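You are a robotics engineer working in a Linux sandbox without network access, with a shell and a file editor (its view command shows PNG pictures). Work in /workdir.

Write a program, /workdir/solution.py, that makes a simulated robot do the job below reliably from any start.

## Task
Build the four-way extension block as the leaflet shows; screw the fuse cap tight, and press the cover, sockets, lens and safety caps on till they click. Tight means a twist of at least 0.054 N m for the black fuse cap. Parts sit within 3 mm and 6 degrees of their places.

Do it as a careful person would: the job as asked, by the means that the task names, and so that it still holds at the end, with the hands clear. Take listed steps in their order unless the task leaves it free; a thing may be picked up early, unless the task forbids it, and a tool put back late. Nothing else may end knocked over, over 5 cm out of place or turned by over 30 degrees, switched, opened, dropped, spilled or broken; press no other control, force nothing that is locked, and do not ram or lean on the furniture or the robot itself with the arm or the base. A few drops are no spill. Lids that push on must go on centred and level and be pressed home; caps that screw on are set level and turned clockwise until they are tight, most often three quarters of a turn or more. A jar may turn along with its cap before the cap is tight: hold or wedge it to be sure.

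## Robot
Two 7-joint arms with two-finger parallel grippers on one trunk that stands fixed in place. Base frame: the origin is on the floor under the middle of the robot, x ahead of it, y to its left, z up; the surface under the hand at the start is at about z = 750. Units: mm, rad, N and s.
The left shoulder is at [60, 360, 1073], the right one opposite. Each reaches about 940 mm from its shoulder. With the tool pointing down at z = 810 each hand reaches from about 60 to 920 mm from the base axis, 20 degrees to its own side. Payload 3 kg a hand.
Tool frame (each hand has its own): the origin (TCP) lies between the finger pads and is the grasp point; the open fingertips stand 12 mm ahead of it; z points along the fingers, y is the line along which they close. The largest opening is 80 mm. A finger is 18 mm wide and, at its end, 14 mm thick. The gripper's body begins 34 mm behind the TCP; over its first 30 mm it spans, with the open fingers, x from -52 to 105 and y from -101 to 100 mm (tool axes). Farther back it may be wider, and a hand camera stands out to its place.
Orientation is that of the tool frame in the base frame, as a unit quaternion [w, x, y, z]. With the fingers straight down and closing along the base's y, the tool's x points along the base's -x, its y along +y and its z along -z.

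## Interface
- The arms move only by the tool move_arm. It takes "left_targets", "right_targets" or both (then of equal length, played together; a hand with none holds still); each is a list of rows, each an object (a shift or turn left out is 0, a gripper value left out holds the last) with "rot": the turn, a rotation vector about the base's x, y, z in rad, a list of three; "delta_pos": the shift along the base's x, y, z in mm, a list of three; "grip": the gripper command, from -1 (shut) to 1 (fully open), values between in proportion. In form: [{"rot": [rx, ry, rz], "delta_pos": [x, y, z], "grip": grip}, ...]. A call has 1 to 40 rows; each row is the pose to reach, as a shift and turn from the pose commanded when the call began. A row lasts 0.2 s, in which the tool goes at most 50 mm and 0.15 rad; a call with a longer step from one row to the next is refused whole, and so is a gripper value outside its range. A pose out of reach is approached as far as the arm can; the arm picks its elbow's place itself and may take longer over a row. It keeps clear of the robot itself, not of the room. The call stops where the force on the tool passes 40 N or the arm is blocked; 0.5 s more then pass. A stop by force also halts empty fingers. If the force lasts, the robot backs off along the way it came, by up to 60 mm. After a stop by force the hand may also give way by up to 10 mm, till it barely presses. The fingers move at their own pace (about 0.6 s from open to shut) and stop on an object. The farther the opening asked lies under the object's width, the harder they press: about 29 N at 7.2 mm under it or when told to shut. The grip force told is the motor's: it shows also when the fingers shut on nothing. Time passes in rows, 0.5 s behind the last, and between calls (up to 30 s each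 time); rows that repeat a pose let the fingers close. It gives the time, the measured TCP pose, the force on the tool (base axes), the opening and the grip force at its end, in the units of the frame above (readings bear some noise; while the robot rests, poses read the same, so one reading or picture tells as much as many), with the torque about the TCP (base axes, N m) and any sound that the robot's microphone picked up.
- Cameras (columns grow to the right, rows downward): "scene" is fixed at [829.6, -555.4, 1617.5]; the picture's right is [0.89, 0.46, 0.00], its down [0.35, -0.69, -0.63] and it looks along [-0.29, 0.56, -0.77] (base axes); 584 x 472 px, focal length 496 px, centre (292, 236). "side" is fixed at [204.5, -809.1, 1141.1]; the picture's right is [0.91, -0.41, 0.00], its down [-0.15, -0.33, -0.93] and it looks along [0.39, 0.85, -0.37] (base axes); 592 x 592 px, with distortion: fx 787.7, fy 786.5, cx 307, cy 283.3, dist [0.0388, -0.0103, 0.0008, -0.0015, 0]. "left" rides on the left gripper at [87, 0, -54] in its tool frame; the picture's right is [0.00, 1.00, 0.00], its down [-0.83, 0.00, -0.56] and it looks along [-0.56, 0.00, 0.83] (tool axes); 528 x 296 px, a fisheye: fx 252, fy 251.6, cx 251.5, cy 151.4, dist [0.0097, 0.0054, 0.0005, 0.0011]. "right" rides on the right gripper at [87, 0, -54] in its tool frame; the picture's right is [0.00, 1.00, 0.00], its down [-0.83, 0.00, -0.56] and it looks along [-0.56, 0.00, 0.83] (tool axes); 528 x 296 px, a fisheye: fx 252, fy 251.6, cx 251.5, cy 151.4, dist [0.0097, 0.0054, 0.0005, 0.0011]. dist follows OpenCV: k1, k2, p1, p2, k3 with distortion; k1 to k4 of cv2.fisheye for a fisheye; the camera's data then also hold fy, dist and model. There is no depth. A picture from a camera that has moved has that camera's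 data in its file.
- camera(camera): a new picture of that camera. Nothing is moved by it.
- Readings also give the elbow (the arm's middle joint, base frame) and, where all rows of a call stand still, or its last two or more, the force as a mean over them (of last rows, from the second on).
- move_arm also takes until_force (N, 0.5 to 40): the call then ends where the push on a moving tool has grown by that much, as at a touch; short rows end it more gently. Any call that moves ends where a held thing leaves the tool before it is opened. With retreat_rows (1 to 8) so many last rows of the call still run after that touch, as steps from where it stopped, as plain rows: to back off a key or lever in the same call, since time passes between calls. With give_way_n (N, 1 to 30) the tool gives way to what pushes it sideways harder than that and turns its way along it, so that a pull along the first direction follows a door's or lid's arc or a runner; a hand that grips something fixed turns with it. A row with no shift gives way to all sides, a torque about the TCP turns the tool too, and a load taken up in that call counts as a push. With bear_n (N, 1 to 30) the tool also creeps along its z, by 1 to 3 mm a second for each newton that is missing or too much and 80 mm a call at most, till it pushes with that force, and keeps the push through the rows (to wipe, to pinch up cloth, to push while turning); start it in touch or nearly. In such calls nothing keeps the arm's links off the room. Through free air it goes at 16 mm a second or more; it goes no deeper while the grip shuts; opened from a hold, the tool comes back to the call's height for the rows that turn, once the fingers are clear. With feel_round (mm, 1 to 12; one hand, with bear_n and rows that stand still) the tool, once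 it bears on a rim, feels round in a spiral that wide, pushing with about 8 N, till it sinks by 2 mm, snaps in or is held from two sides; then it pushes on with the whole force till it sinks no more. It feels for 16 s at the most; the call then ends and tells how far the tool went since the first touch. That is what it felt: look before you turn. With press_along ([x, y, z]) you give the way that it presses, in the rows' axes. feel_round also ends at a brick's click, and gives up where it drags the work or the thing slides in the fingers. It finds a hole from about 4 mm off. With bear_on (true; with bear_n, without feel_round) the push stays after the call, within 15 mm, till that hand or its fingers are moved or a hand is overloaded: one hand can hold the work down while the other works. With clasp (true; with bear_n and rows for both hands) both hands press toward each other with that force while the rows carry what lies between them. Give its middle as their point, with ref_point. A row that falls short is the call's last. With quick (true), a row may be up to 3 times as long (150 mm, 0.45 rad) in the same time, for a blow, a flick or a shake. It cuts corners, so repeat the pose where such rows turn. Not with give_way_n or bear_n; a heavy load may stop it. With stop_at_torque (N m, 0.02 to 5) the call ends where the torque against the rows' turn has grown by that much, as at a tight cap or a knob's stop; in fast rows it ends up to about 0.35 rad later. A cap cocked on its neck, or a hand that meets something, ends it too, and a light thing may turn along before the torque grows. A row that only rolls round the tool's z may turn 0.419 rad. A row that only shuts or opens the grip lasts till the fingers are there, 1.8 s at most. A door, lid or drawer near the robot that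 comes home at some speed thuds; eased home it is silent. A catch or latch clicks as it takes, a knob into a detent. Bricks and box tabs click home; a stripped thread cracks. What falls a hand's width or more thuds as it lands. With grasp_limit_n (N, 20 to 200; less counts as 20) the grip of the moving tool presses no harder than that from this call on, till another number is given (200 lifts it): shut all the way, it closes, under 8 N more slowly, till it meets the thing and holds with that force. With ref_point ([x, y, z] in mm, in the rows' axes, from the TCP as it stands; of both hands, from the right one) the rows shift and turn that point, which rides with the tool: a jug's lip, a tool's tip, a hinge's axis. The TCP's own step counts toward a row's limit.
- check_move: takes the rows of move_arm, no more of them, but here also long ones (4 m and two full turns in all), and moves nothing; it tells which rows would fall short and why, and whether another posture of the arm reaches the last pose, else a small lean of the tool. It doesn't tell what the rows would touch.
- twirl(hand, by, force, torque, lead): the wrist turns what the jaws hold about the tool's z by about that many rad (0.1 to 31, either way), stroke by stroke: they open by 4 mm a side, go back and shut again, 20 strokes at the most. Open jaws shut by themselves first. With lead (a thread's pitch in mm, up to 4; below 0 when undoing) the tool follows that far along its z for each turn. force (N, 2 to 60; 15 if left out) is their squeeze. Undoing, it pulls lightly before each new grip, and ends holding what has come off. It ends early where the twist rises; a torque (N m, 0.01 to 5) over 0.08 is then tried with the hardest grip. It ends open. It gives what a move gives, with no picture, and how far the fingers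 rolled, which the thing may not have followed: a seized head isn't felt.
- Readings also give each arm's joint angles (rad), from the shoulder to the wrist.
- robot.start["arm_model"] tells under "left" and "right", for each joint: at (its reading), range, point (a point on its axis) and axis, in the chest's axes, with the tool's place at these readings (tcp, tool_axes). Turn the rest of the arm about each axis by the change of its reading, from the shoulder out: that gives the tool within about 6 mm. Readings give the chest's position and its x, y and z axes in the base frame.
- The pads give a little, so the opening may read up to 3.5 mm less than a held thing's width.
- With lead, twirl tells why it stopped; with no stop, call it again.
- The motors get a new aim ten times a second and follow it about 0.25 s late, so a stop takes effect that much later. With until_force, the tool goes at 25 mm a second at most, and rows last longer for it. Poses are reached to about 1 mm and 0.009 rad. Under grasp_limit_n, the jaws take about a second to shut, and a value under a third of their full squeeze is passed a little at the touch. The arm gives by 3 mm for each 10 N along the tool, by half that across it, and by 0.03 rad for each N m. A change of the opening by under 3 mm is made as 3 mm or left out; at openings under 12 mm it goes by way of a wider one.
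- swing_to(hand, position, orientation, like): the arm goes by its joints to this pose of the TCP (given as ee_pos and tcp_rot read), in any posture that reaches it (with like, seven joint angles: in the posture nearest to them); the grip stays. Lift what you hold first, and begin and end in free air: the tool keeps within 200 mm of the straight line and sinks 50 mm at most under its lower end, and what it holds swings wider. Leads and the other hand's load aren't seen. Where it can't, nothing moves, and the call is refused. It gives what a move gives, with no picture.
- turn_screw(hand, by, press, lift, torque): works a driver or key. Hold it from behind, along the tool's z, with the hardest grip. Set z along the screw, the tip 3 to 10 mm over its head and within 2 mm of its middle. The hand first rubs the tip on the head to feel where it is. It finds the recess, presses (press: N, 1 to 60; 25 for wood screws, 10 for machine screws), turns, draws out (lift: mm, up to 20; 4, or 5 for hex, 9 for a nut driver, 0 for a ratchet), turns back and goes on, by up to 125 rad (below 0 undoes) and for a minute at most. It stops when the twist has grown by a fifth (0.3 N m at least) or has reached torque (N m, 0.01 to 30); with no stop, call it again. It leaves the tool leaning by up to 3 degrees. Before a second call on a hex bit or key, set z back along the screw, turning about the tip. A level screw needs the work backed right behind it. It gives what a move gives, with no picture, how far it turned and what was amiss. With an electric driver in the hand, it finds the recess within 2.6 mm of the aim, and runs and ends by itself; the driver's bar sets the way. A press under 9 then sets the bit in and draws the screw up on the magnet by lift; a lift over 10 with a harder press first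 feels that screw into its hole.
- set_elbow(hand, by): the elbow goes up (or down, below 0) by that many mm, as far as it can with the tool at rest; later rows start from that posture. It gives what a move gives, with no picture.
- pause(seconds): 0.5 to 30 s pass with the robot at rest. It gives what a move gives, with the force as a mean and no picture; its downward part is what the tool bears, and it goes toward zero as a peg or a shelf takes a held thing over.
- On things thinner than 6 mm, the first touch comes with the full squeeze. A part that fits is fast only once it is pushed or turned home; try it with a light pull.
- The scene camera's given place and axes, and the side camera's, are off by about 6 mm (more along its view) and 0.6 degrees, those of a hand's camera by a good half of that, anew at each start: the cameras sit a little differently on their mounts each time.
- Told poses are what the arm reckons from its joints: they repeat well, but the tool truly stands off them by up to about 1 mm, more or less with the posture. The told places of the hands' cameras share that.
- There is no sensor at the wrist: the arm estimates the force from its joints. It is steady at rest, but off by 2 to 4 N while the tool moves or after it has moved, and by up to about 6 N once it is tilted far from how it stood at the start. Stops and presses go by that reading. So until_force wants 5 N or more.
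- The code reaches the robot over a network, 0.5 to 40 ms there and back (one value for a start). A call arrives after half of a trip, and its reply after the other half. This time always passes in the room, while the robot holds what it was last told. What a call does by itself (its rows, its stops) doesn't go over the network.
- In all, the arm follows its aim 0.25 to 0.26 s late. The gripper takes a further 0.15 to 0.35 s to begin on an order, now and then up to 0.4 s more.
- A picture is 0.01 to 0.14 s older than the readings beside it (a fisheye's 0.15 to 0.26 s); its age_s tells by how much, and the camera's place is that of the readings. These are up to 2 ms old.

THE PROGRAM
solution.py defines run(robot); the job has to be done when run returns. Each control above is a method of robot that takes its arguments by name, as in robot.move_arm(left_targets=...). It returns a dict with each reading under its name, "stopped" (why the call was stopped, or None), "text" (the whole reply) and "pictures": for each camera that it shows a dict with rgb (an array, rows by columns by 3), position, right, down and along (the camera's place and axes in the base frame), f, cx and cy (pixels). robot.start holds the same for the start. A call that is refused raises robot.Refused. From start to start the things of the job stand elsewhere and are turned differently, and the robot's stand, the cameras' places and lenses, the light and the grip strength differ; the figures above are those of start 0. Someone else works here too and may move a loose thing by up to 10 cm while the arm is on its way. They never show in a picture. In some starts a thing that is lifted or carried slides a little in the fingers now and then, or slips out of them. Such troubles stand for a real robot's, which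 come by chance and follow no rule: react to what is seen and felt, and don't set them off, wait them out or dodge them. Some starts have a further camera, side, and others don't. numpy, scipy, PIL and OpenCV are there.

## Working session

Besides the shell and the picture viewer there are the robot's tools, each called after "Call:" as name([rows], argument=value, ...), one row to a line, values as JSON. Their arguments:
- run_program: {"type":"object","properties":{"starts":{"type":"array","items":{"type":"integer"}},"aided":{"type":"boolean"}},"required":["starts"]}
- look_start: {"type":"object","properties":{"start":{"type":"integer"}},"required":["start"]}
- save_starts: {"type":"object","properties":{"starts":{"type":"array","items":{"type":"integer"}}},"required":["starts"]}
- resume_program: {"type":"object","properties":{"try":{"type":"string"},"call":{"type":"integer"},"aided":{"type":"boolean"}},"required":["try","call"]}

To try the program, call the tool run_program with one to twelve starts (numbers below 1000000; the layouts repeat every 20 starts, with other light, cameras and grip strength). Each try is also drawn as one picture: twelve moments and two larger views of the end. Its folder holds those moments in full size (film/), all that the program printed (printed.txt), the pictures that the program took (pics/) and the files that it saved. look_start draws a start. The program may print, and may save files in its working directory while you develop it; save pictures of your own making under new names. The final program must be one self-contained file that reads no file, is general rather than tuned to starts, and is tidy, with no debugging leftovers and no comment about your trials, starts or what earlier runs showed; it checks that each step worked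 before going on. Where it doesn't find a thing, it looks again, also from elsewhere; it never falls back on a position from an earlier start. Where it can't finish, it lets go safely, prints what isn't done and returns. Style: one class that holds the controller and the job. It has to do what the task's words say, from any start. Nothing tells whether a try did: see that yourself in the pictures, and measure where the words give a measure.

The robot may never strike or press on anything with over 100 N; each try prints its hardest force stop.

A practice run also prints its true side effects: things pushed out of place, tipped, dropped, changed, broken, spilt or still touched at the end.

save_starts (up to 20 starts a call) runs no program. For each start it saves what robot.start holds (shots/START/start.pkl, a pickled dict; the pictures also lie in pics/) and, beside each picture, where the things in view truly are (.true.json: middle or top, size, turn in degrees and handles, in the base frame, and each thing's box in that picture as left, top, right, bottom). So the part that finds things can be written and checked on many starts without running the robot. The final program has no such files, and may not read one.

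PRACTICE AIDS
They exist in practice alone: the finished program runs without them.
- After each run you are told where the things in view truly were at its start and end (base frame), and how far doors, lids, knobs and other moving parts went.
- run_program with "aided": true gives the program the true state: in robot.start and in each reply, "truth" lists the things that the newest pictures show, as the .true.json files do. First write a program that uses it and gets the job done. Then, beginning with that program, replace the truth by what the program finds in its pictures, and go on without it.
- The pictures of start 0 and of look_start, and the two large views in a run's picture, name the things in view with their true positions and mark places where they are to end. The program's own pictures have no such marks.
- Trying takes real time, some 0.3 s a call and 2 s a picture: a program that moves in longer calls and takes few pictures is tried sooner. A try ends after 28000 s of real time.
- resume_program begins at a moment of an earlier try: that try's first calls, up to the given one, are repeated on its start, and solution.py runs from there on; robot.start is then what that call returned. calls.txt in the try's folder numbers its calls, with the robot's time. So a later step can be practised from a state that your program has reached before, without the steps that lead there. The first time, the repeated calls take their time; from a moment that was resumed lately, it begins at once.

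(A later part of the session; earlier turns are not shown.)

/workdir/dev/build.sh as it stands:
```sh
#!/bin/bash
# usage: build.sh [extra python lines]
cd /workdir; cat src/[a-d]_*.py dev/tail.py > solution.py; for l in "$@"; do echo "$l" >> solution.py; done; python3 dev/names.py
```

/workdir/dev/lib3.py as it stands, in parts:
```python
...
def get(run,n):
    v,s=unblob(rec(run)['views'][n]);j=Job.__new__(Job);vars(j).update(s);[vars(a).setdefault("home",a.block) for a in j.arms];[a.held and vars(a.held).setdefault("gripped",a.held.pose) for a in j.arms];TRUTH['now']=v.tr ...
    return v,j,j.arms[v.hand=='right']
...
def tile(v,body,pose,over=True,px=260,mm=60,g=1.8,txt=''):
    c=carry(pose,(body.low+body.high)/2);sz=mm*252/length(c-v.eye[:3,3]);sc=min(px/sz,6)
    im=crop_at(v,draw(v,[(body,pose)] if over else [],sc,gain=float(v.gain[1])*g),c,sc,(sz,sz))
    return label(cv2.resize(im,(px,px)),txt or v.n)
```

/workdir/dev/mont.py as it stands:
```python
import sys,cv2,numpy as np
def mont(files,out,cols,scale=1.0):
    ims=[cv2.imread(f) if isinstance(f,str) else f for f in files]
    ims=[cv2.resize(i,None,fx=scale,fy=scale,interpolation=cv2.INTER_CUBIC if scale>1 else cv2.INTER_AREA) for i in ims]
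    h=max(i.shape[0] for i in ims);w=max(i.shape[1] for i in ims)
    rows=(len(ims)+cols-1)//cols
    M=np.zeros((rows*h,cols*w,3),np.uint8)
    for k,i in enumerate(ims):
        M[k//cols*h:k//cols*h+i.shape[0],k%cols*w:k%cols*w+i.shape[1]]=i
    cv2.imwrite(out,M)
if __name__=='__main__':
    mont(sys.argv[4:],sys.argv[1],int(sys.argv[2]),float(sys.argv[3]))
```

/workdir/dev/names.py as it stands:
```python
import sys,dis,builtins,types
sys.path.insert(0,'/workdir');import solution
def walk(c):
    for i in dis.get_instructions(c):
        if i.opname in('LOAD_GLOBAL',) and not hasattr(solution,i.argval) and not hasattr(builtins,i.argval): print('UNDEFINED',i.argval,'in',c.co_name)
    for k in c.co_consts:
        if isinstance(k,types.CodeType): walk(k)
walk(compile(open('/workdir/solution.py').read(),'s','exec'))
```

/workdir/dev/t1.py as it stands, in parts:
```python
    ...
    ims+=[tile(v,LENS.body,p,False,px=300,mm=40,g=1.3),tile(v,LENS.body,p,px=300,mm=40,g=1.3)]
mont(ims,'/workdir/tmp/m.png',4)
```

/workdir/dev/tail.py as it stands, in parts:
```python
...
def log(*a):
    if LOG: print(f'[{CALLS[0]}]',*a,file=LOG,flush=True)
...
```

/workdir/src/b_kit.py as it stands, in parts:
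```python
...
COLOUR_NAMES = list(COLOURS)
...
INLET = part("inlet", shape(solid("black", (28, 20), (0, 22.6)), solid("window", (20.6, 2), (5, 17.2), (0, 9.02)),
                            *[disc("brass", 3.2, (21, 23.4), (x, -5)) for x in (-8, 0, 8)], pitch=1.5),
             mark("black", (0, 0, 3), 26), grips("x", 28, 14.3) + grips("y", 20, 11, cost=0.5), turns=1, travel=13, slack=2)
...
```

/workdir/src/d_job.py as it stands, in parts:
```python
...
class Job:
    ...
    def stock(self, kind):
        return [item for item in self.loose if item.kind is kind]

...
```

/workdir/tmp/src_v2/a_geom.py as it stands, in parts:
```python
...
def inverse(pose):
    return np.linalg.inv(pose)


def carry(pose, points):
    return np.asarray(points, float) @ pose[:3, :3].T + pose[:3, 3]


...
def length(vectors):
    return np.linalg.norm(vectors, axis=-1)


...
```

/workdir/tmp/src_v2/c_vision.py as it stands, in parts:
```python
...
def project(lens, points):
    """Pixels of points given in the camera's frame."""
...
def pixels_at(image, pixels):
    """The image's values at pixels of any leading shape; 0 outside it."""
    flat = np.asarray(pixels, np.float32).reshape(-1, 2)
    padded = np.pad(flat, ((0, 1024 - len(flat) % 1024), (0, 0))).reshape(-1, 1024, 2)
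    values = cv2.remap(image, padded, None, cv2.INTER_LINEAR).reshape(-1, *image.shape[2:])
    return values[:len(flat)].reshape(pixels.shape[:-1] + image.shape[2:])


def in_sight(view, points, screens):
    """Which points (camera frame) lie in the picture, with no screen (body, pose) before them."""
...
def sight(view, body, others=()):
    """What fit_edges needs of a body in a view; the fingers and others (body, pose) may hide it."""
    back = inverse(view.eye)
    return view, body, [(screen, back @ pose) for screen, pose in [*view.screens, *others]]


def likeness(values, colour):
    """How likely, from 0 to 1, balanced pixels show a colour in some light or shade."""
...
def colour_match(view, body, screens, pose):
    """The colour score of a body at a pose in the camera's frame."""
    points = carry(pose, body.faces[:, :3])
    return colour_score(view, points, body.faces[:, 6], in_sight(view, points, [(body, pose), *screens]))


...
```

```bash
cd /workdir; grep -h DROP runs/015_*/log.txt | sed -E 's/^\[[0-9]+\] DROP //' | sort -s -k1,1 | sed -E 's/\.[0-9]//g' | cut -c1-130; python3 dev/ev.py 015 | cut -c1-300
```

```text
blue rail 190 from (-6 -121 67) moved (1 119 -57) rel (40 302 15) tilt 30 yaw -90 [767, 789] [190, 10, 20]
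blue rail 310 from (-18 -265 66) moved (22 120 -66) rel (48 159 6) tilt 133 yaw -68 [750, 788] [190, 10, 20]
blue rail 184 from (-3 -85 66) moved (3 85 -57) rel (44 304 15) tilt 0 yaw -90 [768, 788] [190, 10, 20]
blue rail 188 from (-6 -121 66) moved (5 116 -57) rel (44 299 15) tilt 0 yaw -90 [768, 788] [190, 10, 20]
brown rail 150 from (16 -93 67) moved (7 -1 -69) rel (-31 210 3) tilt 90 yaw -102 [760, 773] [190, 10, 20]
brown rail 263 from (16 -93 67) moved (9 12 -70) rel (-29 224 3) tilt 90 yaw -100 [760, 773] [190, 10, 20]
brown rail 150 from (24 -165 67) moved (-6 7 -56) rel (-37 146 16) tilt 4 yaw -90 [762, 796] [190, 10, 20]
brown rail 148 from (8 -21 67) moved (-19 12 -67) rel (-66 296 6) tilt 105 yaw -88 [762, 777] [190, 10, 20]
fuse 213 from (-19 -26 83) moved (19 25 -68) rel (114 219 15) tilt 0 yaw -85 [762, 794] [6, 6, 32]
fuse cap 235 from (-66 157 74) moved (-0 -63 -66) rel (51 -126 7) tilt 180 yaw -100 [762, 779] [21, 21, 17]
fuse cap 338 from (-39 94 75) moved (-29 4 -64) rel (50 -121 11) tilt 147 yaw -95 [760, 787] [21, 21, 17]
fuse 201 from (-115 -156 87) moved (35 47 -63) rel (34 110 23) tilt 0 yaw -100 [770, 802] [6, 6, 32]
fuse cap 223 from (-66 158 75) moved (-2 -56 -63) rel (50 -118 11) tilt 149 yaw -100 [760, 787] [21, 21, 17]
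fuse cap 210 from (-13 31 74) moved (13 -26 -66) rel (119 -214 7) tilt 0 yaw -90 [762, 779] [21, 21, 17]
green rail 173 from (2 -179 67) moved (-2 56 -55) rel (-4 182 18) tilt 4 yaw -90 [764, 798] [190, 10, 20]
green rail 287 from (1 -107 67) moved (15 72 -70) rel (11 269 4) tilt 90 yaw -97 [761, 773] [190, 10, 20]
green rail 167 from (2 -143 68) moved (-2 75 -58) rel (-5 236 15) tilt 4 yaw -90 [762, 794] [190, 10, 20]
green rail 171 from (1 -107 69) moved (-2 58 -61) rel (-5 255 13) tilt 3 yaw -90 [762, 791] [190, 10, 20]
inlet 107 from (-17 -108 72) moved (-12 3 -61) rel (16 324 10) tilt 180 yaw 162 [762, 785] [20, 28, 23]
inlet 110 from (-33 -71 71) moved (10 9 -61) rel (69 288 10) tilt 0 yaw 21 [762, 785] [20, 28, 23]
inlet 105 from (-63 -141 72) moved (14 35 -61) rel (70 313 10) tilt 0 yaw -27 [762, 785] [20, 28, 23]
inlet 107 from (-55 -172 72) moved (-18 30 -63) rel (15 289 9) tilt 90 yaw 174 [762, 782] [20, 28, 23]
lens 259 from (-44 133 78) moved (23 -70 -76) rel (98 -211 8) tilt 0 yaw -82 [762, 779] [13, 13, 18]
lens 361 from (-44 133 77) moved (22 -69 -75) rel (98 -211 8) tilt 0 yaw -79 [762, 779] [13, 13, 18]
lens 247 from (-22 66 76) moved (22 -73 -65) rel (120 -281 17) tilt 41 yaw -92 [769, 792] [13, 13, 18]
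lens 227 from (-54 167 77) moved (7 -229 -76) rel (72 -337 6) tilt 52 yaw -53 [757, 781] [13, 13, 18]
safety cap 294 from (5 33 86) moved (-6 -33 -75) rel (-46 -380 13) tilt 0 yaw -89 [765, 788] [33, 33, 23]
safety cap 311 from (-26 180 87) moved (8 -59 -81) rel (18 -259 9) tilt 34 yaw -96 [753, 791] [33, 33, 23]
safety cap 396 from (22 66 101) moved (-49 -67 -92) rel (-150 -442 -2) tilt 33 yaw 127 [742, 779] [33, 33, 23]
safety cap 420 from (-21 144 87) moved (8 -33 -78) rel (25 -270 11) tilt 134 yaw 87 [754, 794] [33, 33, 23]
safety cap 287 from (66 160 100) moved (-96 -131 -89) rel (-161 -370 -0) tilt 134 yaw 164 [742, 782] [33, 33, 23]
safety cap 312 from (-5 36 86) moved (3 -36 -76) rel (35 -380 13) tilt 0 yaw -90 [765, 788] [33, 33, 23]
safety cap 269 from (66 120 100) moved (-148 -73 -90) rel (-232 -301 -1) tilt 180 yaw 161 [750, 773] [33, 33, 23]
safety cap 296 from (-5 35 87) moved (6 -35 -76) rel (37 -379 13) tilt 0 yaw -89 [765, 788] [33, 33, 23]
socket 276 from (25 28 93) moved (-20 -22 -87) rel (-149 -296 -5) tilt 0 yaw 7 [750, 764] [42, 48, 14]
socket 378 from (134 76 95) moved (-54 -32 -79) rel (-53 -160 6) tilt 0 yaw 94 [762, 776] [42, 48, 14]
socket 270 from (115 135 93) moved (-46 -55 -75) rel (-70 -210 6) tilt 0 yaw 85 [762, 776] [42, 48, 14]
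socket 251 from (28 20 93) moved (-25 -21 -87) rel (-142 -230 -5) tilt 0 yaw 119 [750, 764] [42, 48, 14]
switch 133 from (-66 -173 73) moved (26 66 -57) rel (80 326 16) tilt 0 yaw 131 [762, 796] [20, 26, 34]
switch 133 from (-129 -109 80) moved (39 34 -64) rel (90 197 16) tilt 0 yaw -93 [762, 796] [20, 26, 34]
switch 131 from (-82 -163 73) moved (29 54 -56) rel (94 305 16) tilt 0 yaw 119 [762, 796] [20, 26, 34]
41 E409 :LOSTx11@102
46 E362 :TAKEx4@92,LOSTx9@105,PINCHx3@155,lean@367
49 E402 :LOSTx11@100,TAKEx2@111
52 E371 :LOSTx10@101
```

```bash
cd /workdir; dev/build.sh
```

```text
(no output)
```

Call:
run_program(starts=[77,78,79,80,81,82,83,85,88,89,92,94], aided=true)

```text
start 77: the program ran to its end; ended at 848 s after 561 calls; force stops 0; side effects: none; picture: runs/016_start77/film.png
truly, at the start (base frame, mm): black mains inlet middle [724.0, 426.0, 773.0], turned -14.0 degrees; brown contact rail middle [525.0, 305.0, 778.0], turned -90.0 degrees; green contact rail middle [575.0, 305.0, 778.0], turned -90.0 degrees; blue contact rail middle [625.0, 305.0, 778.0], turned -90.0 degrees; red push switch middle [695.0, 275.0, 779.0], turned -90.0 degrees; cartridge fuse middle [695.0, 220.0, 778.0], turned -90.0 degrees; white extension block cover middle [690.0, 0.0, 769.0], turned -90.0 degrees; black fuse cap middle [700.0, -220.0, 770.0], turned -90.0 degrees; orange pilot lens middle [700.0, -275.0, 777.0], turned -90.0 degrees; grey socket insert middle [535.0, -230.0, 769.0], turned -90.0 degrees; grey socket insert middle [438.0, -226.0, 757.0], turned -57.0 degrees; grey socket insert middle [617.0, -230.0, 769.0], turned -90.0 degrees; grey socket insert middle [617.0, -305.0, 769.0], turned -90.0 degrees; yellow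 safety cap middle [453.0, -425.0, 762.0], turned 49.0 degrees; yellow safety cap middle [617.0, -380.0, 776.0], turned -90.0 degrees; white extension block base middle [580.0, 0.0, 778.0], turned -90.0 degrees
truly, at the end (base frame, mm): black mains inlet middle [581.0, 152.0, 776.0], turned -90.0 degrees; brown contact rail middle [566.0, -54.0, 775.0], turned -90.0 degrees; green contact rail middle [581.0, -53.0, 775.0], turned -90.0 degrees; blue contact rail middle [596.0, -54.0, 775.0], turned -90.0 degrees; red push switch middle [581.0, 120.0, 782.0], turned -90.0 degrees; cartridge fuse middle [581.0, 63.0, 792.0], turned -106.0 degrees; white extension block cover middle [581.0, -1.0, 786.0], turned -90.0 degrees; black fuse cap middle [581.0, 63.0, 804.0], turned -60.0 degrees; orange pilot lens middle [581.0, 91.0, 796.0], turned -44.0 degrees; grey socket insert middle [581.0, -29.0, 794.0], turned -90.0 degrees; grey socket insert middle [581.0, -129.0, 794.0], turned -90.0 degrees; grey socket insert middle [581.0, -79.0, 794.0], turned -90.0 degrees; grey socket insert middle [581.0, 21.0, 794.0], turned -90.0 degrees; yellow safety cap middle [581.0, -79.0, 803.0], turned 90.0 degrees; yellow safety cap middle [581.0, -129.0, 803.0], turned -90.0 degrees
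The extension block is built.

start 78: the program ran to its end; ended at 798 s after 514 calls; force stops 0; side effects: none; picture: runs/016_start78/film.png
truly, at the start (base frame, mm): black mains inlet middle [692.0, 527.0, 773.0], turned -148.0 degrees; brown contact rail middle [525.0, 405.0, 778.0], turned -90.0 degrees; green contact rail middle [575.0, 405.0, 778.0], turned -90.0 degrees; blue contact rail middle [625.0, 405.0, 778.0], turned -90.0 degrees; red push switch middle [695.0, 375.0, 779.0], turned -90.0 degrees; cartridge fuse middle [695.0, 320.0, 778.0], turned -90.0 degrees; white extension block cover middle [690.0, 100.0, 769.0], turned -90.0 degrees; black fuse cap middle [700.0, -120.0, 770.0], turned -90.0 degrees; orange pilot lens middle [700.0, -175.0, 777.0], turned -90.0 degrees; grey socket insert middle [535.0, -130.0, 769.0], turned -90.0 degrees; grey socket insert middle [426.0, -44.0, 757.0], turned 95.0 degrees; grey socket insert middle [617.0, -130.0, 769.0], turned -90.0 degrees; grey socket insert middle [617.0, -205.0, 769.0], turned -90.0 degrees; yellow safety cap middle [427.0, -115.0, 762.0], turned 112.0 degrees; yellow safety cap middle [617.0, -280.0, 776.0], turned -90.0 degrees; white extension block base middle [580.0, 100.0, 778.0], turned -90.0 degrees
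truly, at the end (base frame, mm): black mains inlet middle [581.0, 253.0, 776.0], turned -90.0 degrees; brown contact rail middle [565.0, 47.0, 775.0], turned -90.0 degrees; green contact rail middle [581.0, 47.0, 775.0], turned -90.0 degrees; blue contact rail middle [595.0, 47.0, 775.0], turned -90.0 degrees; red push switch middle [580.0, 220.0, 782.0], turned 90.0 degrees; cartridge fuse middle [581.0, 164.0, 792.0], turned -105.0 degrees; white extension block cover middle [581.0, 100.0, 786.0], turned -90.0 degrees; black fuse cap middle [581.0, 164.0, 804.0], turned -60.0 degrees; orange pilot lens middle [581.0, 192.0, 796.0], turned -45.0 degrees; grey socket insert middle [581.0, 72.0, 794.0], turned -90.0 degrees; grey socket insert middle [581.0, -28.0, 794.0], turned 90.0 degrees; grey socket insert middle [581.0, 22.0, 794.0], turned -90.0 degrees; grey socket insert middle [581.0, 122.0, 794.0], turned -90.0 degrees; yellow safety cap middle [581.0, 22.0, 803.0], turned 90.0 degrees; yellow safety cap middle [581.0, -28.0, 803.0], turned -90.0 degrees; white extension block base middle [581.0, 100.0, 778.0], turned -90.0 degrees
The extension block is built.

start 79: the program ran to its end; ended at 1232 s after 804 calls; force stops 0; side effects: none; picture: runs/016_start79/film.png
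truly, at the start (base frame, mm): black mains inlet middle [656.0, 532.0, 773.0], turned 176.0 degrees; brown contact rail middle [525.0, 405.0, 778.0], turned -90.0 degrees; green contact rail middle [575.0, 405.0, 778.0], turned -90.0 degrees; blue contact rail middle [625.0, 405.0, 778.0], turned -90.0 degrees; red push switch middle [695.0, 375.0, 779.0], turned -90.0 degrees; cartridge fuse middle [695.0, 320.0, 778.0], turned -90.0 degrees; white extension block cover middle [690.0, 100.0, 769.0], turned -90.0 degrees; black fuse cap middle [700.0, -120.0, 770.0], turned -90.0 degrees; orange pilot lens middle [700.0, -175.0, 777.0], turned -90.0 degrees; grey socket insert middle [436.0, -133.0, 757.0], turned -28.0 degrees; grey socket insert middle [535.0, -205.0, 769.0], turned -90.0 degrees; grey socket insert middle [617.0, -130.0, 769.0], turned -90.0 degrees; grey socket insert middle [617.0, -205.0, 769.0], turned -90.0 degrees; yellow safety cap middle [455.0, -233.0, 762.0], turned 143.0 degrees; yellow safety cap middle [617.0, -280.0, 776.0], turned -90.0 degrees; white extension block base middle [580.0, 100.0, 778.0], turned -90.0 degrees
truly, at the end (base frame, mm): black mains inlet middle [580.0, 253.0, 776.0], turned -90.0 degrees; brown contact rail middle [565.0, 47.0, 775.0], turned -90.0 degrees; green contact rail middle [579.0, 47.0, 775.0], turned -90.0 degrees; blue contact rail middle [595.0, 47.0, 775.0], turned -90.0 degrees; red push switch middle [580.0, 220.0, 782.0], turned 91.0 degrees; cartridge fuse middle [579.0, 164.0, 792.0], turned -105.0 degrees; white extension block cover middle [580.0, 100.0, 786.0], turned -90.0 degrees; black fuse cap middle [580.0, 164.0, 804.0], turned -60.0 degrees; orange pilot lens middle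 [580.0, 192.0, 796.0], turned -44.0 degrees; grey socket insert middle [580.0, -28.0, 794.0], turned 90.0 degrees; grey socket insert middle [580.0, 72.0, 794.0], turned -90.0 degrees; grey socket insert middle [580.0, 22.0, 794.0], turned -90.0 degrees; grey socket insert middle [519.0, -99.0, 769.0], turned 87.0 degrees; yellow safety cap middle [455.0, -233.0, 762.0], turned 143.0 degrees; yellow safety cap middle [617.0, -280.0, 776.0], turned -90.0 degrees; white extension block base middle [580.0, 100.0, 778.0], turned -90.0 degrees
Stopped: the socket could not be fitted. Not fitted: socket, safety cap, safety cap.

start 80: the program ran to its end; ended at 847 s after 548 calls; force stops 0; side effects: none; picture: runs/016_start80/film.png
truly, at the start (base frame, mm): black mains inlet middle [744.0, 474.0, 773.0], turned 57.0 degrees; brown contact rail middle [525.0, 355.0, 778.0], turned -90.0 degrees; green contact rail middle [575.0, 355.0, 778.0], turned -90.0 degrees; blue contact rail middle [625.0, 355.0, 778.0], turned -90.0 degrees; red push switch middle [695.0, 325.0, 779.0], turned -90.0 degrees; cartridge fuse middle [695.0, 270.0, 778.0], turned -90.0 degrees; white extension block cover middle [690.0, 50.0, 769.0], turned -90.0 degrees; black fuse cap middle [700.0, -170.0, 770.0], turned -90.0 degrees; orange pilot lens middle [700.0, -225.0, 777.0], turned -90.0 degrees; grey socket insert middle [535.0, -180.0, 769.0], turned -90.0 degrees; grey socket insert middle [448.0, -369.0, 763.0], turned 45.0 degrees; grey socket insert middle [617.0, -180.0, 769.0], turned -90.0 degrees; grey socket insert middle [617.0, -255.0, 769.0], turned -90.0 degrees; yellow safety cap middle [444.0, -280.0, 762.0], turned -159.0 degrees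; yellow safety cap middle [617.0, -330.0, 776.0], turned -90.0 degrees; white extension block base middle [580.0, 50.0, 778.0], turned -90.0 degrees
truly, at the end (base frame, mm): black mains inlet middle [580.0, 203.0, 776.0], turned -90.0 degrees; brown contact rail middle [565.0, -3.0, 775.0], turned -90.0 degrees; green contact rail middle [580.0, -3.0, 775.0], turned -90.0 degrees; blue contact rail middle [595.0, -2.0, 775.0], turned -90.0 degrees; red push switch middle [581.0, 170.0, 782.0], turned -90.0 degrees; cartridge fuse middle [581.0, 114.0, 792.0], turned -106.0 degrees; white extension block cover middle [580.0, 50.0, 786.0], turned -90.0 degrees; black fuse cap middle [580.0, 114.0, 804.0], turned -60.0 degrees; orange pilot lens middle [580.0, 142.0, 796.0], turned -44.0 degrees; grey socket insert middle [580.0, -78.0, 794.0], turned -90.0 degrees; grey socket insert middle [580.0, 72.0, 794.0], turned 90.0 degrees; grey socket insert middle [580.0, -28.0, 794.0], turned -90.0 degrees; grey socket insert middle [580.0, 22.0, 794.0], turned -90.0 degrees; yellow safety cap middle [580.0, -28.0, 803.0], turned -89.0 degrees; yellow safety cap middle [580.0, -78.0, 803.0], turned -90.0 degrees
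The extension block is built.

start 81: the program ran to its end; ended at 960 s after 637 calls; force stops 1, the hardest at 40 N; side effects: none; picture: runs/016_start81/film.png
truly, at the start (base frame, mm): black mains inlet middle [677.0, 530.0, 773.0], turned 80.0 degrees; brown contact rail middle [575.0, 405.0, 778.0], turned -90.0 degrees; green contact rail middle [625.0, 405.0, 778.0], turned -90.0 degrees; blue contact rail middle [675.0, 405.0, 778.0], turned -90.0 degrees; red push switch middle [751.0, 533.0, 779.0], turned 152.0 degrees; cartridge fuse middle [745.0, 320.0, 778.0], turned -90.0 degrees; white extension block cover middle [740.0, 100.0, 769.0], turned -90.0 degrees; black fuse cap middle [750.0, -120.0, 770.0], turned -90.0 degrees; orange pilot lens middle [750.0, -175.0, 777.0], turned -90.0 degrees; grey socket insert middle [476.0, -202.0, 757.0], turned 4.0 degrees; grey socket insert middle [493.0, -279.0, 759.0], turned 127.0 degrees; grey socket insert middle [667.0, -130.0, 769.0], turned -90.0 degrees; grey socket insert middle [667.0, -205.0, 769.0], turned -90.0 degrees; yellow safety cap middle [585.0, -280.0, 776.0], turned -90.0 degrees; yellow safety cap middle [667.0, -280.0, 776.0], turned -90.0 degrees; white extension block base middle [630.0, 100.0, 778.0], turned -90.0 degrees
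truly, at the end (base frame, mm): black mains inlet middle [631.0, 253.0, 776.0], turned -90.0 degrees; brown contact rail middle [616.0, 48.0, 775.0], turned -90.0 degrees; green contact rail middle [631.0, 48.0, 775.0], turned -90.0 degrees; blue contact rail middle [646.0, 48.0, 775.0], turned -90.0 degrees; red push switch middle [631.0, 221.0, 782.0], turned 90.0 degrees; cartridge fuse middle [630.0, 165.0, 792.0], turned -106.0 degrees; white extension block cover middle [631.0, 101.0, 786.0], turned -90.0 degrees; black fuse cap middle [631.0, 165.0, 804.0], turned -59.0 degrees; orange pilot lens middle [631.0, 193.0, 796.0], turned -43.0 degrees; grey socket insert middle [631.0, -27.0, 794.0], turned 90.0 degrees; grey socket insert middle [631.0, 123.0, 794.0], turned 90.0 degrees; grey socket insert middle [631.0, 23.0, 794.0], turned -90.0 degrees; grey socket insert middle [631.0, 73.0, 794.0], turned -90.0 degrees; yellow safety cap middle [631.0, 23.0, 803.0], turned -90.0 degrees; yellow safety cap middle [631.0, -27.0, 803.0], turned -90.0 degrees
truly, parts that move: top left built-in cupboard drawer slides from 0 (shut) to 353 (open) mm: 0 at the start, 0 to 0 on the way, 0 at the end
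The extension block is built.

start 82: the program ran to its end; ended at 824 s after 541 calls; force stops 0; side effects: none; picture: runs/016_start82/film.png
truly, at the start (base frame, mm): black mains inlet middle [695.0, 340.0, 773.0], turned -90.0 degrees; brown contact rail middle [525.0, 305.0, 778.0], turned -90.0 degrees; green contact rail middle [575.0, 305.0, 778.0], turned -90.0 degrees; blue contact rail middle [625.0, 305.0, 778.0], turned -90.0 degrees; red push switch middle [735.0, 427.0, 779.0], turned 12.0 degrees; cartridge fuse middle [695.0, 220.0, 778.0], turned -90.0 degrees; white extension block cover middle [690.0, 0.0, 769.0], turned -90.0 degrees; black fuse cap middle [700.0, -220.0, 770.0], turned -90.0 degrees; orange pilot lens middle [700.0, -275.0, 777.0], turned -90.0 degrees; grey socket insert middle [535.0, -230.0, 769.0], turned -90.0 degrees; grey socket insert middle [437.0, -315.0, 757.0], turned -107.0 degrees; grey socket insert middle [617.0, -230.0, 769.0], turned -90.0 degrees; grey socket insert middle [617.0, -305.0, 769.0], turned -90.0 degrees; yellow safety cap middle [535.0, -380.0, 776.0], turned -90.0 degrees; yellow safety cap middle [617.0, -380.0, 776.0], turned -90.0 degrees; white extension block base middle [580.0, 0.0, 778.0], turned -90.0 degrees
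truly, at the end (base frame, mm): black mains inlet middle [580.0, 153.0, 776.0], turned -90.0 degrees; brown contact rail middle [566.0, -53.0, 775.0], turned -90.0 degrees; green contact rail middle [580.0, -53.0, 775.0], turned -90.0 degrees; blue contact rail middle [595.0, -53.0, 775.0], turned -90.0 degrees; red push switch middle [580.0, 120.0, 782.0], turned -90.0 degrees; cartridge fuse middle [581.0, 64.0, 792.0], turned -106.0 degrees; white extension block cover middle [580.0, 0.0, 786.0], turned -90.0 degrees; black fuse cap middle [580.0, 64.0, 804.0], turned -60.0 degrees; orange pilot lens middle [580.0, 92.0, 796.0], turned -45.0 degrees; grey socket insert middle [580.0, -28.0, 794.0], turned -90.0 degrees; grey socket insert middle [580.0, -128.0, 794.0], turned -90.0 degrees; grey socket insert middle [580.0, -78.0, 794.0], turned -90.0 degrees; grey socket insert middle [580.0, 22.0, 794.0], turned -90.0 degrees; yellow safety cap middle [580.0, -78.0, 803.0], turned -90.0 degrees; yellow safety cap middle [580.0, -128.0, 803.0], turned -90.0 degrees
The extension block is built.

start 83: the program ran to its end; ended at 986 s after 653 calls; force stops 0; side effects: none; picture: runs/016_start83/film.png
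truly, at the start (base frame, mm): black mains inlet middle [853.0, 429.0, 773.0], turned 9.0 degrees; brown contact rail middle [675.0, 305.0, 778.0], turned -90.0 degrees; green contact rail middle [725.0, 305.0, 778.0], turned -90.0 degrees; blue contact rail middle [775.0, 305.0, 778.0], turned -90.0 degrees; red push switch middle [782.0, 431.0, 779.0], turned -20.0 degrees; cartridge fuse middle [845.0, 220.0, 778.0], turned -90.0 degrees; white extension block cover middle [840.0, 0.0, 769.0], turned -90.0 degrees; black fuse cap middle [850.0, -220.0, 770.0], turned -90.0 degrees; orange pilot lens middle [850.0, -275.0, 777.0], turned -90.0 degrees; grey socket insert middle [583.0, -298.0, 757.0], turned -117.0 degrees; grey socket insert middle [685.0, -305.0, 769.0], turned -90.0 degrees; grey socket insert middle [767.0, -230.0, 769.0], turned -90.0 degrees; grey socket insert middle [767.0, -305.0, 769.0], turned -90.0 degrees; yellow safety cap middle [588.0, -176.0, 762.0], turned 18.0 degrees; yellow safety cap middle [767.0, -380.0, 776.0], turned -90.0 degrees; white extension block base middle [730.0, 0.0, 778.0], turned -90.0 degrees
truly, at the end (base frame, mm): black mains inlet middle [731.0, 153.0, 776.0], turned -90.0 degrees; brown contact rail middle [716.0, -53.0, 775.0], turned -90.0 degrees; green contact rail middle [731.0, -53.0, 775.0], turned -90.0 degrees; blue contact rail middle [746.0, -53.0, 775.0], turned -90.0 degrees; red push switch middle [731.0, 120.0, 782.0], turned -90.0 degrees; cartridge fuse middle [731.0, 64.0, 792.0], turned -105.0 degrees; white extension block cover middle [731.0, 0.0, 786.0], turned -90.0 degrees; black fuse cap middle [731.0, 64.0, 804.0], turned -75.0 degrees; orange pilot lens middle [731.0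, 92.0, 796.0], turned -30.0 degrees; grey socket insert middle [731.0, -128.0, 794.0], turned -90.0 degrees; grey socket insert middle [731.0, -28.0, 794.0], turned -90.0 degrees; grey socket insert middle [731.0, -78.0, 794.0], turned -90.0 degrees; grey socket insert middle [731.0, 22.0, 794.0], turned -90.0 degrees; yellow safety cap middle [731.0, -78.0, 803.0], turned -90.0 degrees; yellow safety cap middle [731.0, -128.0, 803.0], turned -90.0 degrees
The extension block is built.

start 85: the program ran to its end; ended at 246 s after 151 calls; force stops 0; side effects: none; picture: runs/016_start85/film.png
truly, at the start (base frame, mm): black mains inlet middle [588.0, 420.0, 773.0], turned 128.0 degrees; brown contact rail middle [525.0, 305.0, 778.0], turned -90.0 degrees; green contact rail middle [458.0, 56.0, 760.0], turned 95.0 degrees; blue contact rail middle [625.0, 305.0, 778.0], turned -90.0 degrees; red push switch middle [695.0, 275.0, 779.0], turned -90.0 degrees; cartridge fuse middle [695.0, 220.0, 778.0], turned -90.0 degrees; white extension block cover middle [690.0, 0.0, 769.0], turned -90.0 degrees; black fuse cap middle [700.0, -220.0, 770.0], turned -90.0 degrees; orange pilot lens middle [700.0, -275.0, 777.0], turned -90.0 degrees; grey socket insert middle [535.0, -230.0, 769.0], turned -90.0 degrees; grey socket insert middle [446.0, -285.0, 759.0], turned -81.0 degrees; grey socket insert middle [617.0, -230.0, 769.0], turned -90.0 degrees; grey socket insert middle [617.0, -305.0, 769.0], turned -90.0 degrees; yellow safety cap middle [443.0, -338.0, 762.0], turned -95.0 degrees; yellow safety cap middle [617.0, -380.0, 776.0], turned -90.0 degrees; white extension block base middle [580.0, 0.0, 778.0], turned -90.0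 degrees
truly, at the end (base frame, mm): black mains inlet middle [588.0, 420.0, 773.0], turned 128.0 degrees; brown contact rail middle [525.0, 305.0, 778.0], turned -90.0 degrees; green contact rail middle [458.0, 56.0, 760.0], turned 95.0 degrees; blue contact rail middle [625.0, 305.0, 778.0], turned -90.0 degrees; red push switch middle [695.0, 275.0, 779.0], turned -90.0 degrees; cartridge fuse middle [695.0, 220.0, 778.0], turned -90.0 degrees; white extension block cover middle [690.0, 0.0, 769.0], turned -90.0 degrees; black fuse cap middle [700.0, -220.0, 770.0], turned -90.0 degrees; orange pilot lens middle [700.0, -275.0, 777.0], turned -90.0 degrees; grey socket insert middle [535.0, -230.0, 769.0], turned -90.0 degrees; grey socket insert middle [446.0, -285.0, 759.0], turned -81.0 degrees; grey socket insert middle [617.0, -230.0, 769.0], turned -90.0 degrees; grey socket insert middle [617.0, -305.0, 769.0], turned -90.0 degrees; yellow safety cap middle [443.0, -338.0, 762.0], turned -95.0 degrees; yellow safety cap middle [617.0, -380.0, 776.0], turned -90.0 degrees
Stopped: the inlet could not be fitted. Not fitted: inlet, switch, brown rail, green rail, blue rail, cover, fuse, fuse cap, lens, socket, socket, socket, socket, safety cap, safety cap.

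start 88: the program ran to its end; ended at 1028 s after 645 calls; force stops 0; side effects: none; picture: runs/016_start88/film.png
truly, at the start (base frame, mm): black mains inlet middle [836.0, 585.0, 773.0], turned -138.0 degrees; brown contact rail middle [675.0, 455.0, 778.0], turned -90.0 degrees; green contact rail middle [725.0, 455.0, 778.0], turned -90.0 degrees; blue contact rail middle [775.0, 455.0, 778.0], turned -90.0 degrees; red push switch middle [845.0, 425.0, 779.0], turned -90.0 degrees; cartridge fuse middle [845.0, 370.0, 778.0], turned -90.0 degrees; white extension block cover middle [840.0, 150.0, 769.0], turned -90.0 degrees; black fuse cap middle [850.0, -70.0, 770.0], turned -90.0 degrees; orange pilot lens middle [850.0, -125.0, 777.0], turned -90.0 degrees; grey socket insert middle [596.0, -8.0, 759.0], turned -101.0 degrees; grey socket insert middle [685.0, -155.0, 769.0], turned -90.0 degrees; grey socket insert middle [767.0, -80.0, 769.0], turned -90.0 degrees; grey socket insert middle [767.0, -155.0, 769.0], turned -90.0 degrees; yellow safety cap middle [584.0, -230.0, 762.0], turned -152.0 degrees; yellow safety cap middle [767.0, -230.0, 776.0], turned -90.0 degrees; grey trousers middle [594.0, -793.0, 764.0], its own corners (two of the hem, then the upper outer ends) [[372.0, -1060.0, 752.0], [568.0, -1222.0, 756.0], [804.0, -852.0, 756.0], [932.0, -576.0, 756.0]], the middle of its top edge [884.0, -745.0, 752.0], 54% lying open
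truly, at the end (base frame, mm): black mains inlet middle [730.0, 302.0, 776.0], turned -90.0 degrees; brown contact rail middle [716.0, 97.0, 775.0], turned -90.0 degrees; green contact rail middle [731.0, 96.0, 775.0], turned -90.0 degrees; blue contact rail middle [746.0, 97.0, 775.0], turned -90.0 degrees; red push switch middle [730.0, 270.0, 782.0], turned 90.0 degrees; cartridge fuse middle [731.0, 214.0, 792.0], turned -109.0 degrees; white extension block cover middle [731.0, 150.0, 786.0], turned -90.0 degrees; black fuse cap middle [731.0, 214.0, 804.0], turned 135.0 degrees; orange pilot lens middle [731.0, 242.0, 796.0], turned 90.0 degrees; grey socket insert middle [731.0, 22.0, 794.0], turned -91.0 degrees; grey socket insert middle [731.0, 122.0, 794.0], turned -90.0 degrees; grey socket insert middle [731.0, 172.0, 794.0], turned -90.0 degrees; grey socket insert middle [731.0, 72.0, 794.0], turned -90.0 degrees; yellow safety cap middle [731.0, 72.0, 803.0], turned -90.0 degrees; yellow safety cap middle [731.0, 22.0, 803.0], turned -90.0 degrees
truly, parts that move: top left built-in cupboard drawer slides from 0 (shut) to 353 (open) mm: 0 at the start, 0 to 0 on the way, 0 at the end
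The extension block is built.

start 89: the program ran to its end; ended at 818 s after 535 calls; force stops 0; side effects: none; picture: runs/016_start89/film.png
truly, at the start (base frame, mm): black mains inlet middle [700.0, 520.0, 773.0], turned 16.0 degrees; brown contact rail middle [525.0, 405.0, 778.0], turned -90.0 degrees; green contact rail middle [575.0, 405.0, 778.0], turned -90.0 degrees; blue contact rail middle [625.0, 405.0, 778.0], turned -90.0 degrees; red push switch middle [695.0, 375.0, 779.0], turned -90.0 degrees; cartridge fuse middle [695.0, 320.0, 778.0], turned -90.0 degrees; white extension block cover middle [690.0, 100.0, 769.0], turned -90.0 degrees; black fuse cap middle [700.0, -120.0, 770.0], turned -90.0 degrees; orange pilot lens middle [700.0, -175.0, 777.0], turned -90.0 degrees; grey socket insert middle [440.0, -190.0, 757.0], turned 80.0 degrees; grey socket insert middle [430.0, -125.0, 757.0], turned -172.0 degrees; grey socket insert middle [617.0, -130.0, 769.0], turned -90.0 degrees; grey socket insert middle [617.0, -205.0, 769.0], turned -90.0 degrees; yellow safety cap middle [448.0, -299.0, 762.0], turned 144.0 degrees; yellow safety cap middle [617.0, -280.0, 776.0], turned -90.0 degrees; white extension block base middle [580.0, 100.0, 778.0], turned -90.0 degrees
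truly, at the end (base frame, mm): black mains inlet middle [581.0, 253.0, 776.0], turned -90.0 degrees; brown contact rail middle [566.0, 47.0, 775.0], turned -90.0 degrees; green contact rail middle [581.0, 47.0, 775.0], turned -90.0 degrees; blue contact rail middle [596.0, 47.0, 775.0], turned -90.0 degrees; red push switch middle [581.0, 220.0, 782.0], turned 90.0 degrees; cartridge fuse middle [581.0, 164.0, 792.0], turned -105.0 degrees; white extension block cover middle [581.0, 100.0, 786.0], turned -90.0 degrees; black fuse cap middle [581.0, 164.0, 804.0], turned -60.0 degrees; orange pilot lens middle [581.0, 192.0, 796.0], turned -41.0 degrees; grey socket insert middle [581.0, -28.0, 794.0], turned 90.0 degrees; grey socket insert middle [581.0, 72.0, 794.0], turned -90.0 degrees; grey socket insert middle [581.0, 22.0, 794.0], turned -90.0 degrees; grey socket insert middle [581.0, 122.0, 794.0], turned -90.0 degrees; yellow safety cap middle [581.0, 22.0, 803.0], turned 90.0 degrees; yellow safety cap middle [581.0, -28.0, 803.0], turned -90.0 degrees; white extension block base middle [581.0, 100.0, 778.0], turned -90.0 degrees
The extension block is built.

start 92: the program ran to its end; ended at 807 s after 535 calls; force stops 0; side effects: none; picture: runs/016_start92/film.png
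truly, at the start (base frame, mm): black mains inlet middle [669.0, 431.0, 773.0], turned 66.0 degrees; brown contact rail middle [525.0, 305.0, 778.0], turned -90.0 degrees; green contact rail middle [575.0, 305.0, 778.0], turned -90.0 degrees; blue contact rail middle [625.0, 305.0, 778.0], turned -90.0 degrees; red push switch middle [728.0, 414.0, 779.0], turned 136.0 degrees; cartridge fuse middle [695.0, 220.0, 778.0], turned -90.0 degrees; white extension block cover middle [690.0, 0.0, 769.0], turned -90.0 degrees; black fuse cap middle [700.0, -220.0, 770.0], turned -90.0 degrees; orange pilot lens middle [700.0, -275.0, 777.0], turned -90.0 degrees; grey socket insert middle [434.0, -230.0, 757.0], turned 112.0 degrees; grey socket insert middle [535.0, -305.0, 769.0], turned -90.0 degrees; grey socket insert middle [617.0, -230.0, 769.0], turned -90.0 degrees; grey socket insert middle [617.0, -305.0, 769.0], turned -90.0 degrees; yellow safety cap middle [430.0, -349.0, 762.0], turned -98.0 degrees; yellow safety cap middle [617.0, -380.0, 776.0], turned -90.0 degrees; white extension block base middle [580.0, 0.0, 778.0], turned -90.0 degrees
truly, at the end (base frame, mm): black mains inlet middle [580.0, 153.0, 776.0], turned -90.0 degrees; brown contact rail middle [565.0, -53.0, 775.0], turned -90.0 degrees; green contact rail middle [580.0, -53.0, 775.0], turned -90.0 degrees; blue contact rail middle [595.0, -53.0, 775.0], turned -90.0 degrees; red push switch middle [580.0, 120.0, 782.0], turned 90.0 degrees; cartridge fuse middle [580.0, 65.0, 792.0], turned -105.0 degrees; white extension block cover middle [581.0, 0.0, 786.0], turned -90.0 degrees; black fuse cap middle [580.0, 64.0, 804.0], turned -60.0 degrees; orange pilot lens middle [580.0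, 92.0, 796.0], turned -45.0 degrees; grey socket insert middle [581.0, -128.0, 794.0], turned 90.0 degrees; grey socket insert middle [581.0, -28.0, 794.0], turned -90.0 degrees; grey socket insert middle [581.0, -78.0, 794.0], turned -90.0 degrees; grey socket insert middle [581.0, 22.0, 794.0], turned -90.0 degrees; yellow safety cap middle [581.0, -78.0, 803.0], turned -90.0 degrees; yellow safety cap middle [581.0, -128.0, 803.0], turned -90.0 degrees
truly, parts that move: top left built-in cupboard drawer slides from 0 (shut) to 353 (open) mm: 0 at the start, 0 to 0 on the way, 0 at the end
The extension block is built.

start 94: the program ran to its end; ended at 1017 s after 627 calls; force stops 0; side effects: none; picture: runs/016_start94/film.png
truly, at the start (base frame, mm): black mains inlet middle [724.0, 583.0, 773.0], turned -76.0 degrees; brown contact rail middle [625.0, 455.0, 778.0], turned -90.0 degrees; green contact rail middle [675.0, 455.0, 778.0], turned -90.0 degrees; blue contact rail middle [725.0, 455.0, 778.0], turned -90.0 degrees; red push switch middle [795.0, 425.0, 779.0], turned -90.0 degrees; cartridge fuse middle [795.0, 370.0, 778.0], turned -90.0 degrees; white extension block cover middle [790.0, 150.0, 769.0], turned -90.0 degrees; black fuse cap middle [800.0, -70.0, 770.0], turned -90.0 degrees; orange pilot lens middle [800.0, -125.0, 777.0], turned -90.0 degrees; grey socket insert middle [539.0, -87.0, 757.0], turned -99.0 degrees; grey socket insert middle [528.0, -196.0, 757.0], turned -31.0 degrees; grey socket insert middle [717.0, -80.0, 769.0], turned -90.0 degrees; grey socket insert middle [717.0, -155.0, 769.0], turned -90.0 degrees; yellow safety cap middle [635.0, -230.0, 776.0], turned -90.0 degrees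; yellow safety cap middle [717.0, -230.0, 776.0], turned -90.0 degrees; white extension block base middle [680.0, 150.0, 778.0], turned -90.0 degrees
truly, at the end (base frame, mm): black mains inlet middle [680.0, 303.0, 776.0], turned -89.0 degrees; brown contact rail middle [665.0, 97.0, 775.0], turned -90.0 degrees; green contact rail middle [681.0, 97.0, 775.0], turned -90.0 degrees; blue contact rail middle [696.0, 97.0, 775.0], turned -90.0 degrees; red push switch middle [680.0, 270.0, 782.0], turned 90.0 degrees; white extension block cover middle [680.0, 150.0, 786.0], turned -90.0 degrees; black fuse cap middle [680.0, 214.0, 804.0], turned -60.0 degrees; orange pilot lens middle [680.0, 242.0, 796.0], turned 179.0 degrees; grey socket insert middle [680.0, 122.0, 794.0], turned -90.0 degrees; grey socket insert middle [681.0, 22.0, 794.0], turned -90.0 degrees; grey socket insert middle [680.0, 172.0, 794.0], turned -90.0 degrees; grey socket insert middle [680.0, 72.0, 794.0], turned -90.0 degrees; yellow safety cap middle [680.0, 72.0, 803.0], turned -90.0 degrees; yellow safety cap middle [681.0, 22.0, 803.0], turned -90.0 degrees
truly, parts that move: top left built-in cupboard drawer slides from 0 (shut) to 353 (open) mm: 0 at the start, 0 to 0 on the way, 0 at the end
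The extension block is built.
```

```bash
cd /workdir; python3 dev/ev.py 016; grep -v "~" runs/016_start85/log.txt | cut -c1-170 | head -50
```

```text
77 E371 brownrail2:rubx9@164 | greenrail3:rubx3@201 | fusecap7:yaw@[-61.0] | socket9:rubx3@378 | socket11:slid@435(-0.1 -0.1 5.1|0.0 -0.0 0.0),rubx20@439,prod@466 | socket12:rubx2@490 | safetycap13:ERRheld@515(-2.5 -0.1 2.0),rubx4@522
78 E401 fusecap7:yaw@[-60.0] | socket9:rubx3@364 | socket10:rubx2@396
79 E412 inlet0:slid@102(-0.1 0.0 3.3|-0.0 0.0 0.0) | fusecap7:yaw@[-60.0] | socket9:rubx2@367 | socket10:rub@397 | socket11:LOST@416,MOUNT@424,TAKEx3@441,rub@482 | socket12:TAKE@530
80 E381 inlet0:rubx2@115 | fusecap7:yaw@[-60.0] | socket9:rubx20@372,prod@399 | socket12:lean@465
81 E399 brownrail2:rubx9@168 | cover5:rub@259 | fusecap7:yaw@[-60.0] | lens8:FORCE@339,ERRheldx2@346(-119.3 366.2 54.5),rubx20@354,MOUNT@378 | socket11:rubx7@523 | socket12:lean@542,relay@542
82 E372 switch1:slid@131(-0.7 0.1 3.7|-0.0 -0.0 -0.0) | brownrail2:LOST@153,MOUNT@155 | fusecap7:yaw@[-60.0] | socket9:rubx3@390 | socket10:slid@414(-0.5 -0.1 2.3|0.0 0.0 0.0),rubx3@421
83 E393 cover5:ERRblockx2@247(-5.4 -0.2 1.7),rubx41@250,prodx3@281,MOUNT@293,lean@305,INS@341 | fusecap7:relay@391,yaw@[-75.0] | socket9:rubx3@496 | socket10:rubx7@527 | socket12:rubx2@590
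85 E374 inlet0:TAKEx10@94
88 E425 cover5:rubx13@244 | fusecap7:relay@336,yaw@[135.0] | lens8:relay@399 | socket9:lean@452 | socket12:relay@539
89 E399 brownrail2:ERRheld@171(-2.4 0.2 1.6) | bluerail4:ERRheld@221(-2.6 -0.1 2.1),slid@225(-0.3 0.0 1.7|0.1 -0.0 -0.1) | fusecap7:yaw@[-60.0] | socket9:rubx8@375 | socket10:rubx2@413 | socket11:rubx2@443
92 E379 brownrail2:rubx4@168 | greenrail3:rubx4@200 | fusecap7:yaw@[-60.0] | socket10:rubx2@415
94 E440 fusecap7:relay@334,yaw@[-60.0] | lens8:slid@404(-1.9 -0.1 1.9|0.0 0.0 0.0) | socket10:PINCH@463,TAKEx2@463,rubx2@491 | socket12:rub@560
[27] calib left True q0.75 (-0.4 2.7 1.0|-0.0 0.0 -0.2) (580.2 0.2 762.4|-0.0 0.0 0.0) T-err(0.2 0.2 0.7) yaw 0 Ttilt 0
[52] calib right True q0.73 (-2.9 -2.3 1.1|-0.1 -0.2 -0.1) (578.9 1.0 761.8|-0.0 0.0 0.4) T-err(-1.1 1.0 0.2) yaw 0 Ttilt 0
[86] spot cover 0.83 (689.4 0.5 762.1|0.0 0.0 0.0)
[86] spot switch 0.66 (694.6 275.2 762.1|0.0 -0.0 -2.1)
[86] spot green rail 0.58 (457.7 55.7 750.1|0.0 0.0 -175.2)
[86] spot blue rail 0.64 (627.7 309.6 762.1|-0.0 -0.0 -0.1)
[86] spot brown rail 0.46 (525.0 305.0 768.1|-0.0 -0.0 0.1)
[86] spot safety cap 0.76 (618.2 -379.8 762.1|0.0 0.0 -0.7)
[86] spot safety cap 0.69 (442.8 -338.1 750.1|0.0 0.0 -4.6)
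[86] spot socket 0.79 (534.9 -230.1 762.1|0.0 0.0 1.2)
[86] spot socket 0.64 (447.2 -285.1 750.1|-0.0 -0.0 7.2)
[86] spot socket 0.64 (617.1 -229.5 762.1|-0.0 0.0 -179.8)
[86] spot socket 0.62 (616.5 -304.2 762.1|-0.0 0.0 -179.4)
[86] spot lens 0.64 (704.0 -271.4 762.1|0.0 -0.0 0.0)
[86] spot inlet 0.66 (587.9 420.2 762.1|0.0 -0.0 -141.7)
[86] spot fuse cap 0.69 (698.0 -219.3 762.1|-0.0 -0.0 -0.0)
[86] spot fuse 0.52 (695.2 220.5 762.1|-0.0 -0.0 0.0)
[86] ===== inlet 0 cpu 54
[91]  confirm True 0.39 0.39 (588.1 420.4 762.1|-0.0 0.0 -142.0)
[94]  settle 0.28>0.28 (588.1 420.5 762.1|-0.0 -0.0 -141.8)
[94]  TAKE FAILED 0.18
[97]  confirm True 0.44 0.44 (588.0 420.4 762.1|-0.0 0.0 -142.1)
[101]  settle 0.30>0.30 (587.9 420.3 762.1|0.0 0.0 -142.4)
[101]  TAKE FAILED 0.18
[104]  confirm True 0.42 0.42 (588.0 420.4 762.1|-0.0 0.0 -141.9)
[107]  settle 0.27>0.27 (587.9 420.4 762.2|0.0 0.0 -141.7)
[107]  TAKE FAILED 0.15
[110]  confirm True 0.42 0.42 (588.0 420.0 762.1|-0.0 0.0 -141.9)
[113]  settle 0.28>0.28 (588.0 420.2 762.2|0.0 0.0 -141.4)
[113]  TAKE FAILED 0.18
[116]  confirm True 0.43 0.43 (588.0 420.4 762.1|-0.0 0.0 -141.9)
[119]  settle 0.30>0.30 (588.0 420.4 762.1|0.0 0.0 -141.8)
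[119]  TAKE FAILED 0.18
[122]  confirm True 0.42 0.42 (588.0 420.3 762.1|-0.0 0.0 -141.9)
[125]  settle 0.29>0.29 (588.0 420.3 762.2|0.0 0.0 -141.9)
[125]  TAKE FAILED 0.18
[128]  confirm True 0.42 0.42 (587.9 420.1 762.1|-0.0 0.0 -142.1)
[131]  settle 0.29>0.29 (587.9 420.1 762.2|0.0 0.0 -141.9)
[131]  TAKE FAILED 0.18
[134]  confirm True 0.41 0.41 (588.3 420.2 762.2|0.0 0.0 -142.1)
[137]  settle 0.27>0.28 (588.2 420.3 762.3|0.0 -0.0 -141.5)
[137]  TAKE FAILED 0.16
[140]  confirm True 0.40 0.40 (588.0 420.1 762.1|-0.0 0.0 -142.0)
[143]  settle 0.28>0.28 (588.1 420.2 762.1|0.0 0.0 -141.9)
[143]  TAKE FAILED 0.17
[146]  confirm True 0.41 0.42 (588.0 420.4 762.1|0.0 0.0 -141.9)
[149]  settle 0.29>0.29 (588.0 420.3 762.1|0.0 0.0 -142.0)
[149]  TAKE FAILED 0.18
[151] END cpu 67
```

```bash
cd /workdir/dev; export OMP_NUM_THREADS=1; cat > q.py <<'E'
from lib3 import *
ims=[]
for n in (91,94):
    v,j,arm=get('start85',n);it=j.stock(INLET)[0]
    ims+=[tile(v,it.body,it.pose,False,g=1.0),tile(v,it.body,it.pose,True,g=1.)]
    s=sight(v,it.body);P=inverse(v.eye)@it.pose
    pts=carry(P,it.body.faces[:,:3]);seen=in_sight(v,pts,[(it.body,P)]+s[2])
    val=pixels_at(v.image,project(v.lens,pts))*v.gain
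    print(v.gain,colour_match(*s,P))
    for nn in np.unique(it.body.faces[seen,3:6].round(),axis=0):
        m=seen&(length(it.body.faces[:,3:6]-nn)<.1)&(it.body.faces[:,6]==COLOUR_NAMES.index('black'))
        if m.sum()>3:
            c=np.median(val[m],0);l=np.log(c+10);print(nn,m.sum(),c,(l[::2]-l[1]).round(2).tolist(),likeness(val[m],'black').mean(),likeness(val[m],'mat').mean())
mont(ims,'/workdir/tmp/m.png',4)
E
python3 q.py
```

```text
[1.2 1.2 1.2] 0.6248603582113877
[-1.  0. -0.] 51 [14.9 19.7 15.2] [-0.18, -0.16] 0.6758071212264664 0.04569416318012291
[ 0. -1.  0.] 70 [18.4 23.2 19.1] [-0.16, -0.13] 0.8097952007706312 0.08862136572283205
[-0.  0.  1.] 59 [75.1 75.6 75.1] [-0.01, -0.01] 0.1637568464241885 0.0027209587163071623
[1.2 1.2 1.2] 0.35363511244409235
[-1.  0. -0.] 51 [ 9.1 10.1  7.6] [-0.05, -0.13] 0.8540762444517199 0.02851982396191684
[0. 0. 1.] 59 [87.2 88.2 88.2] [-0.01, -0.0] 0.061379658102611374 0.002591988763423879
```

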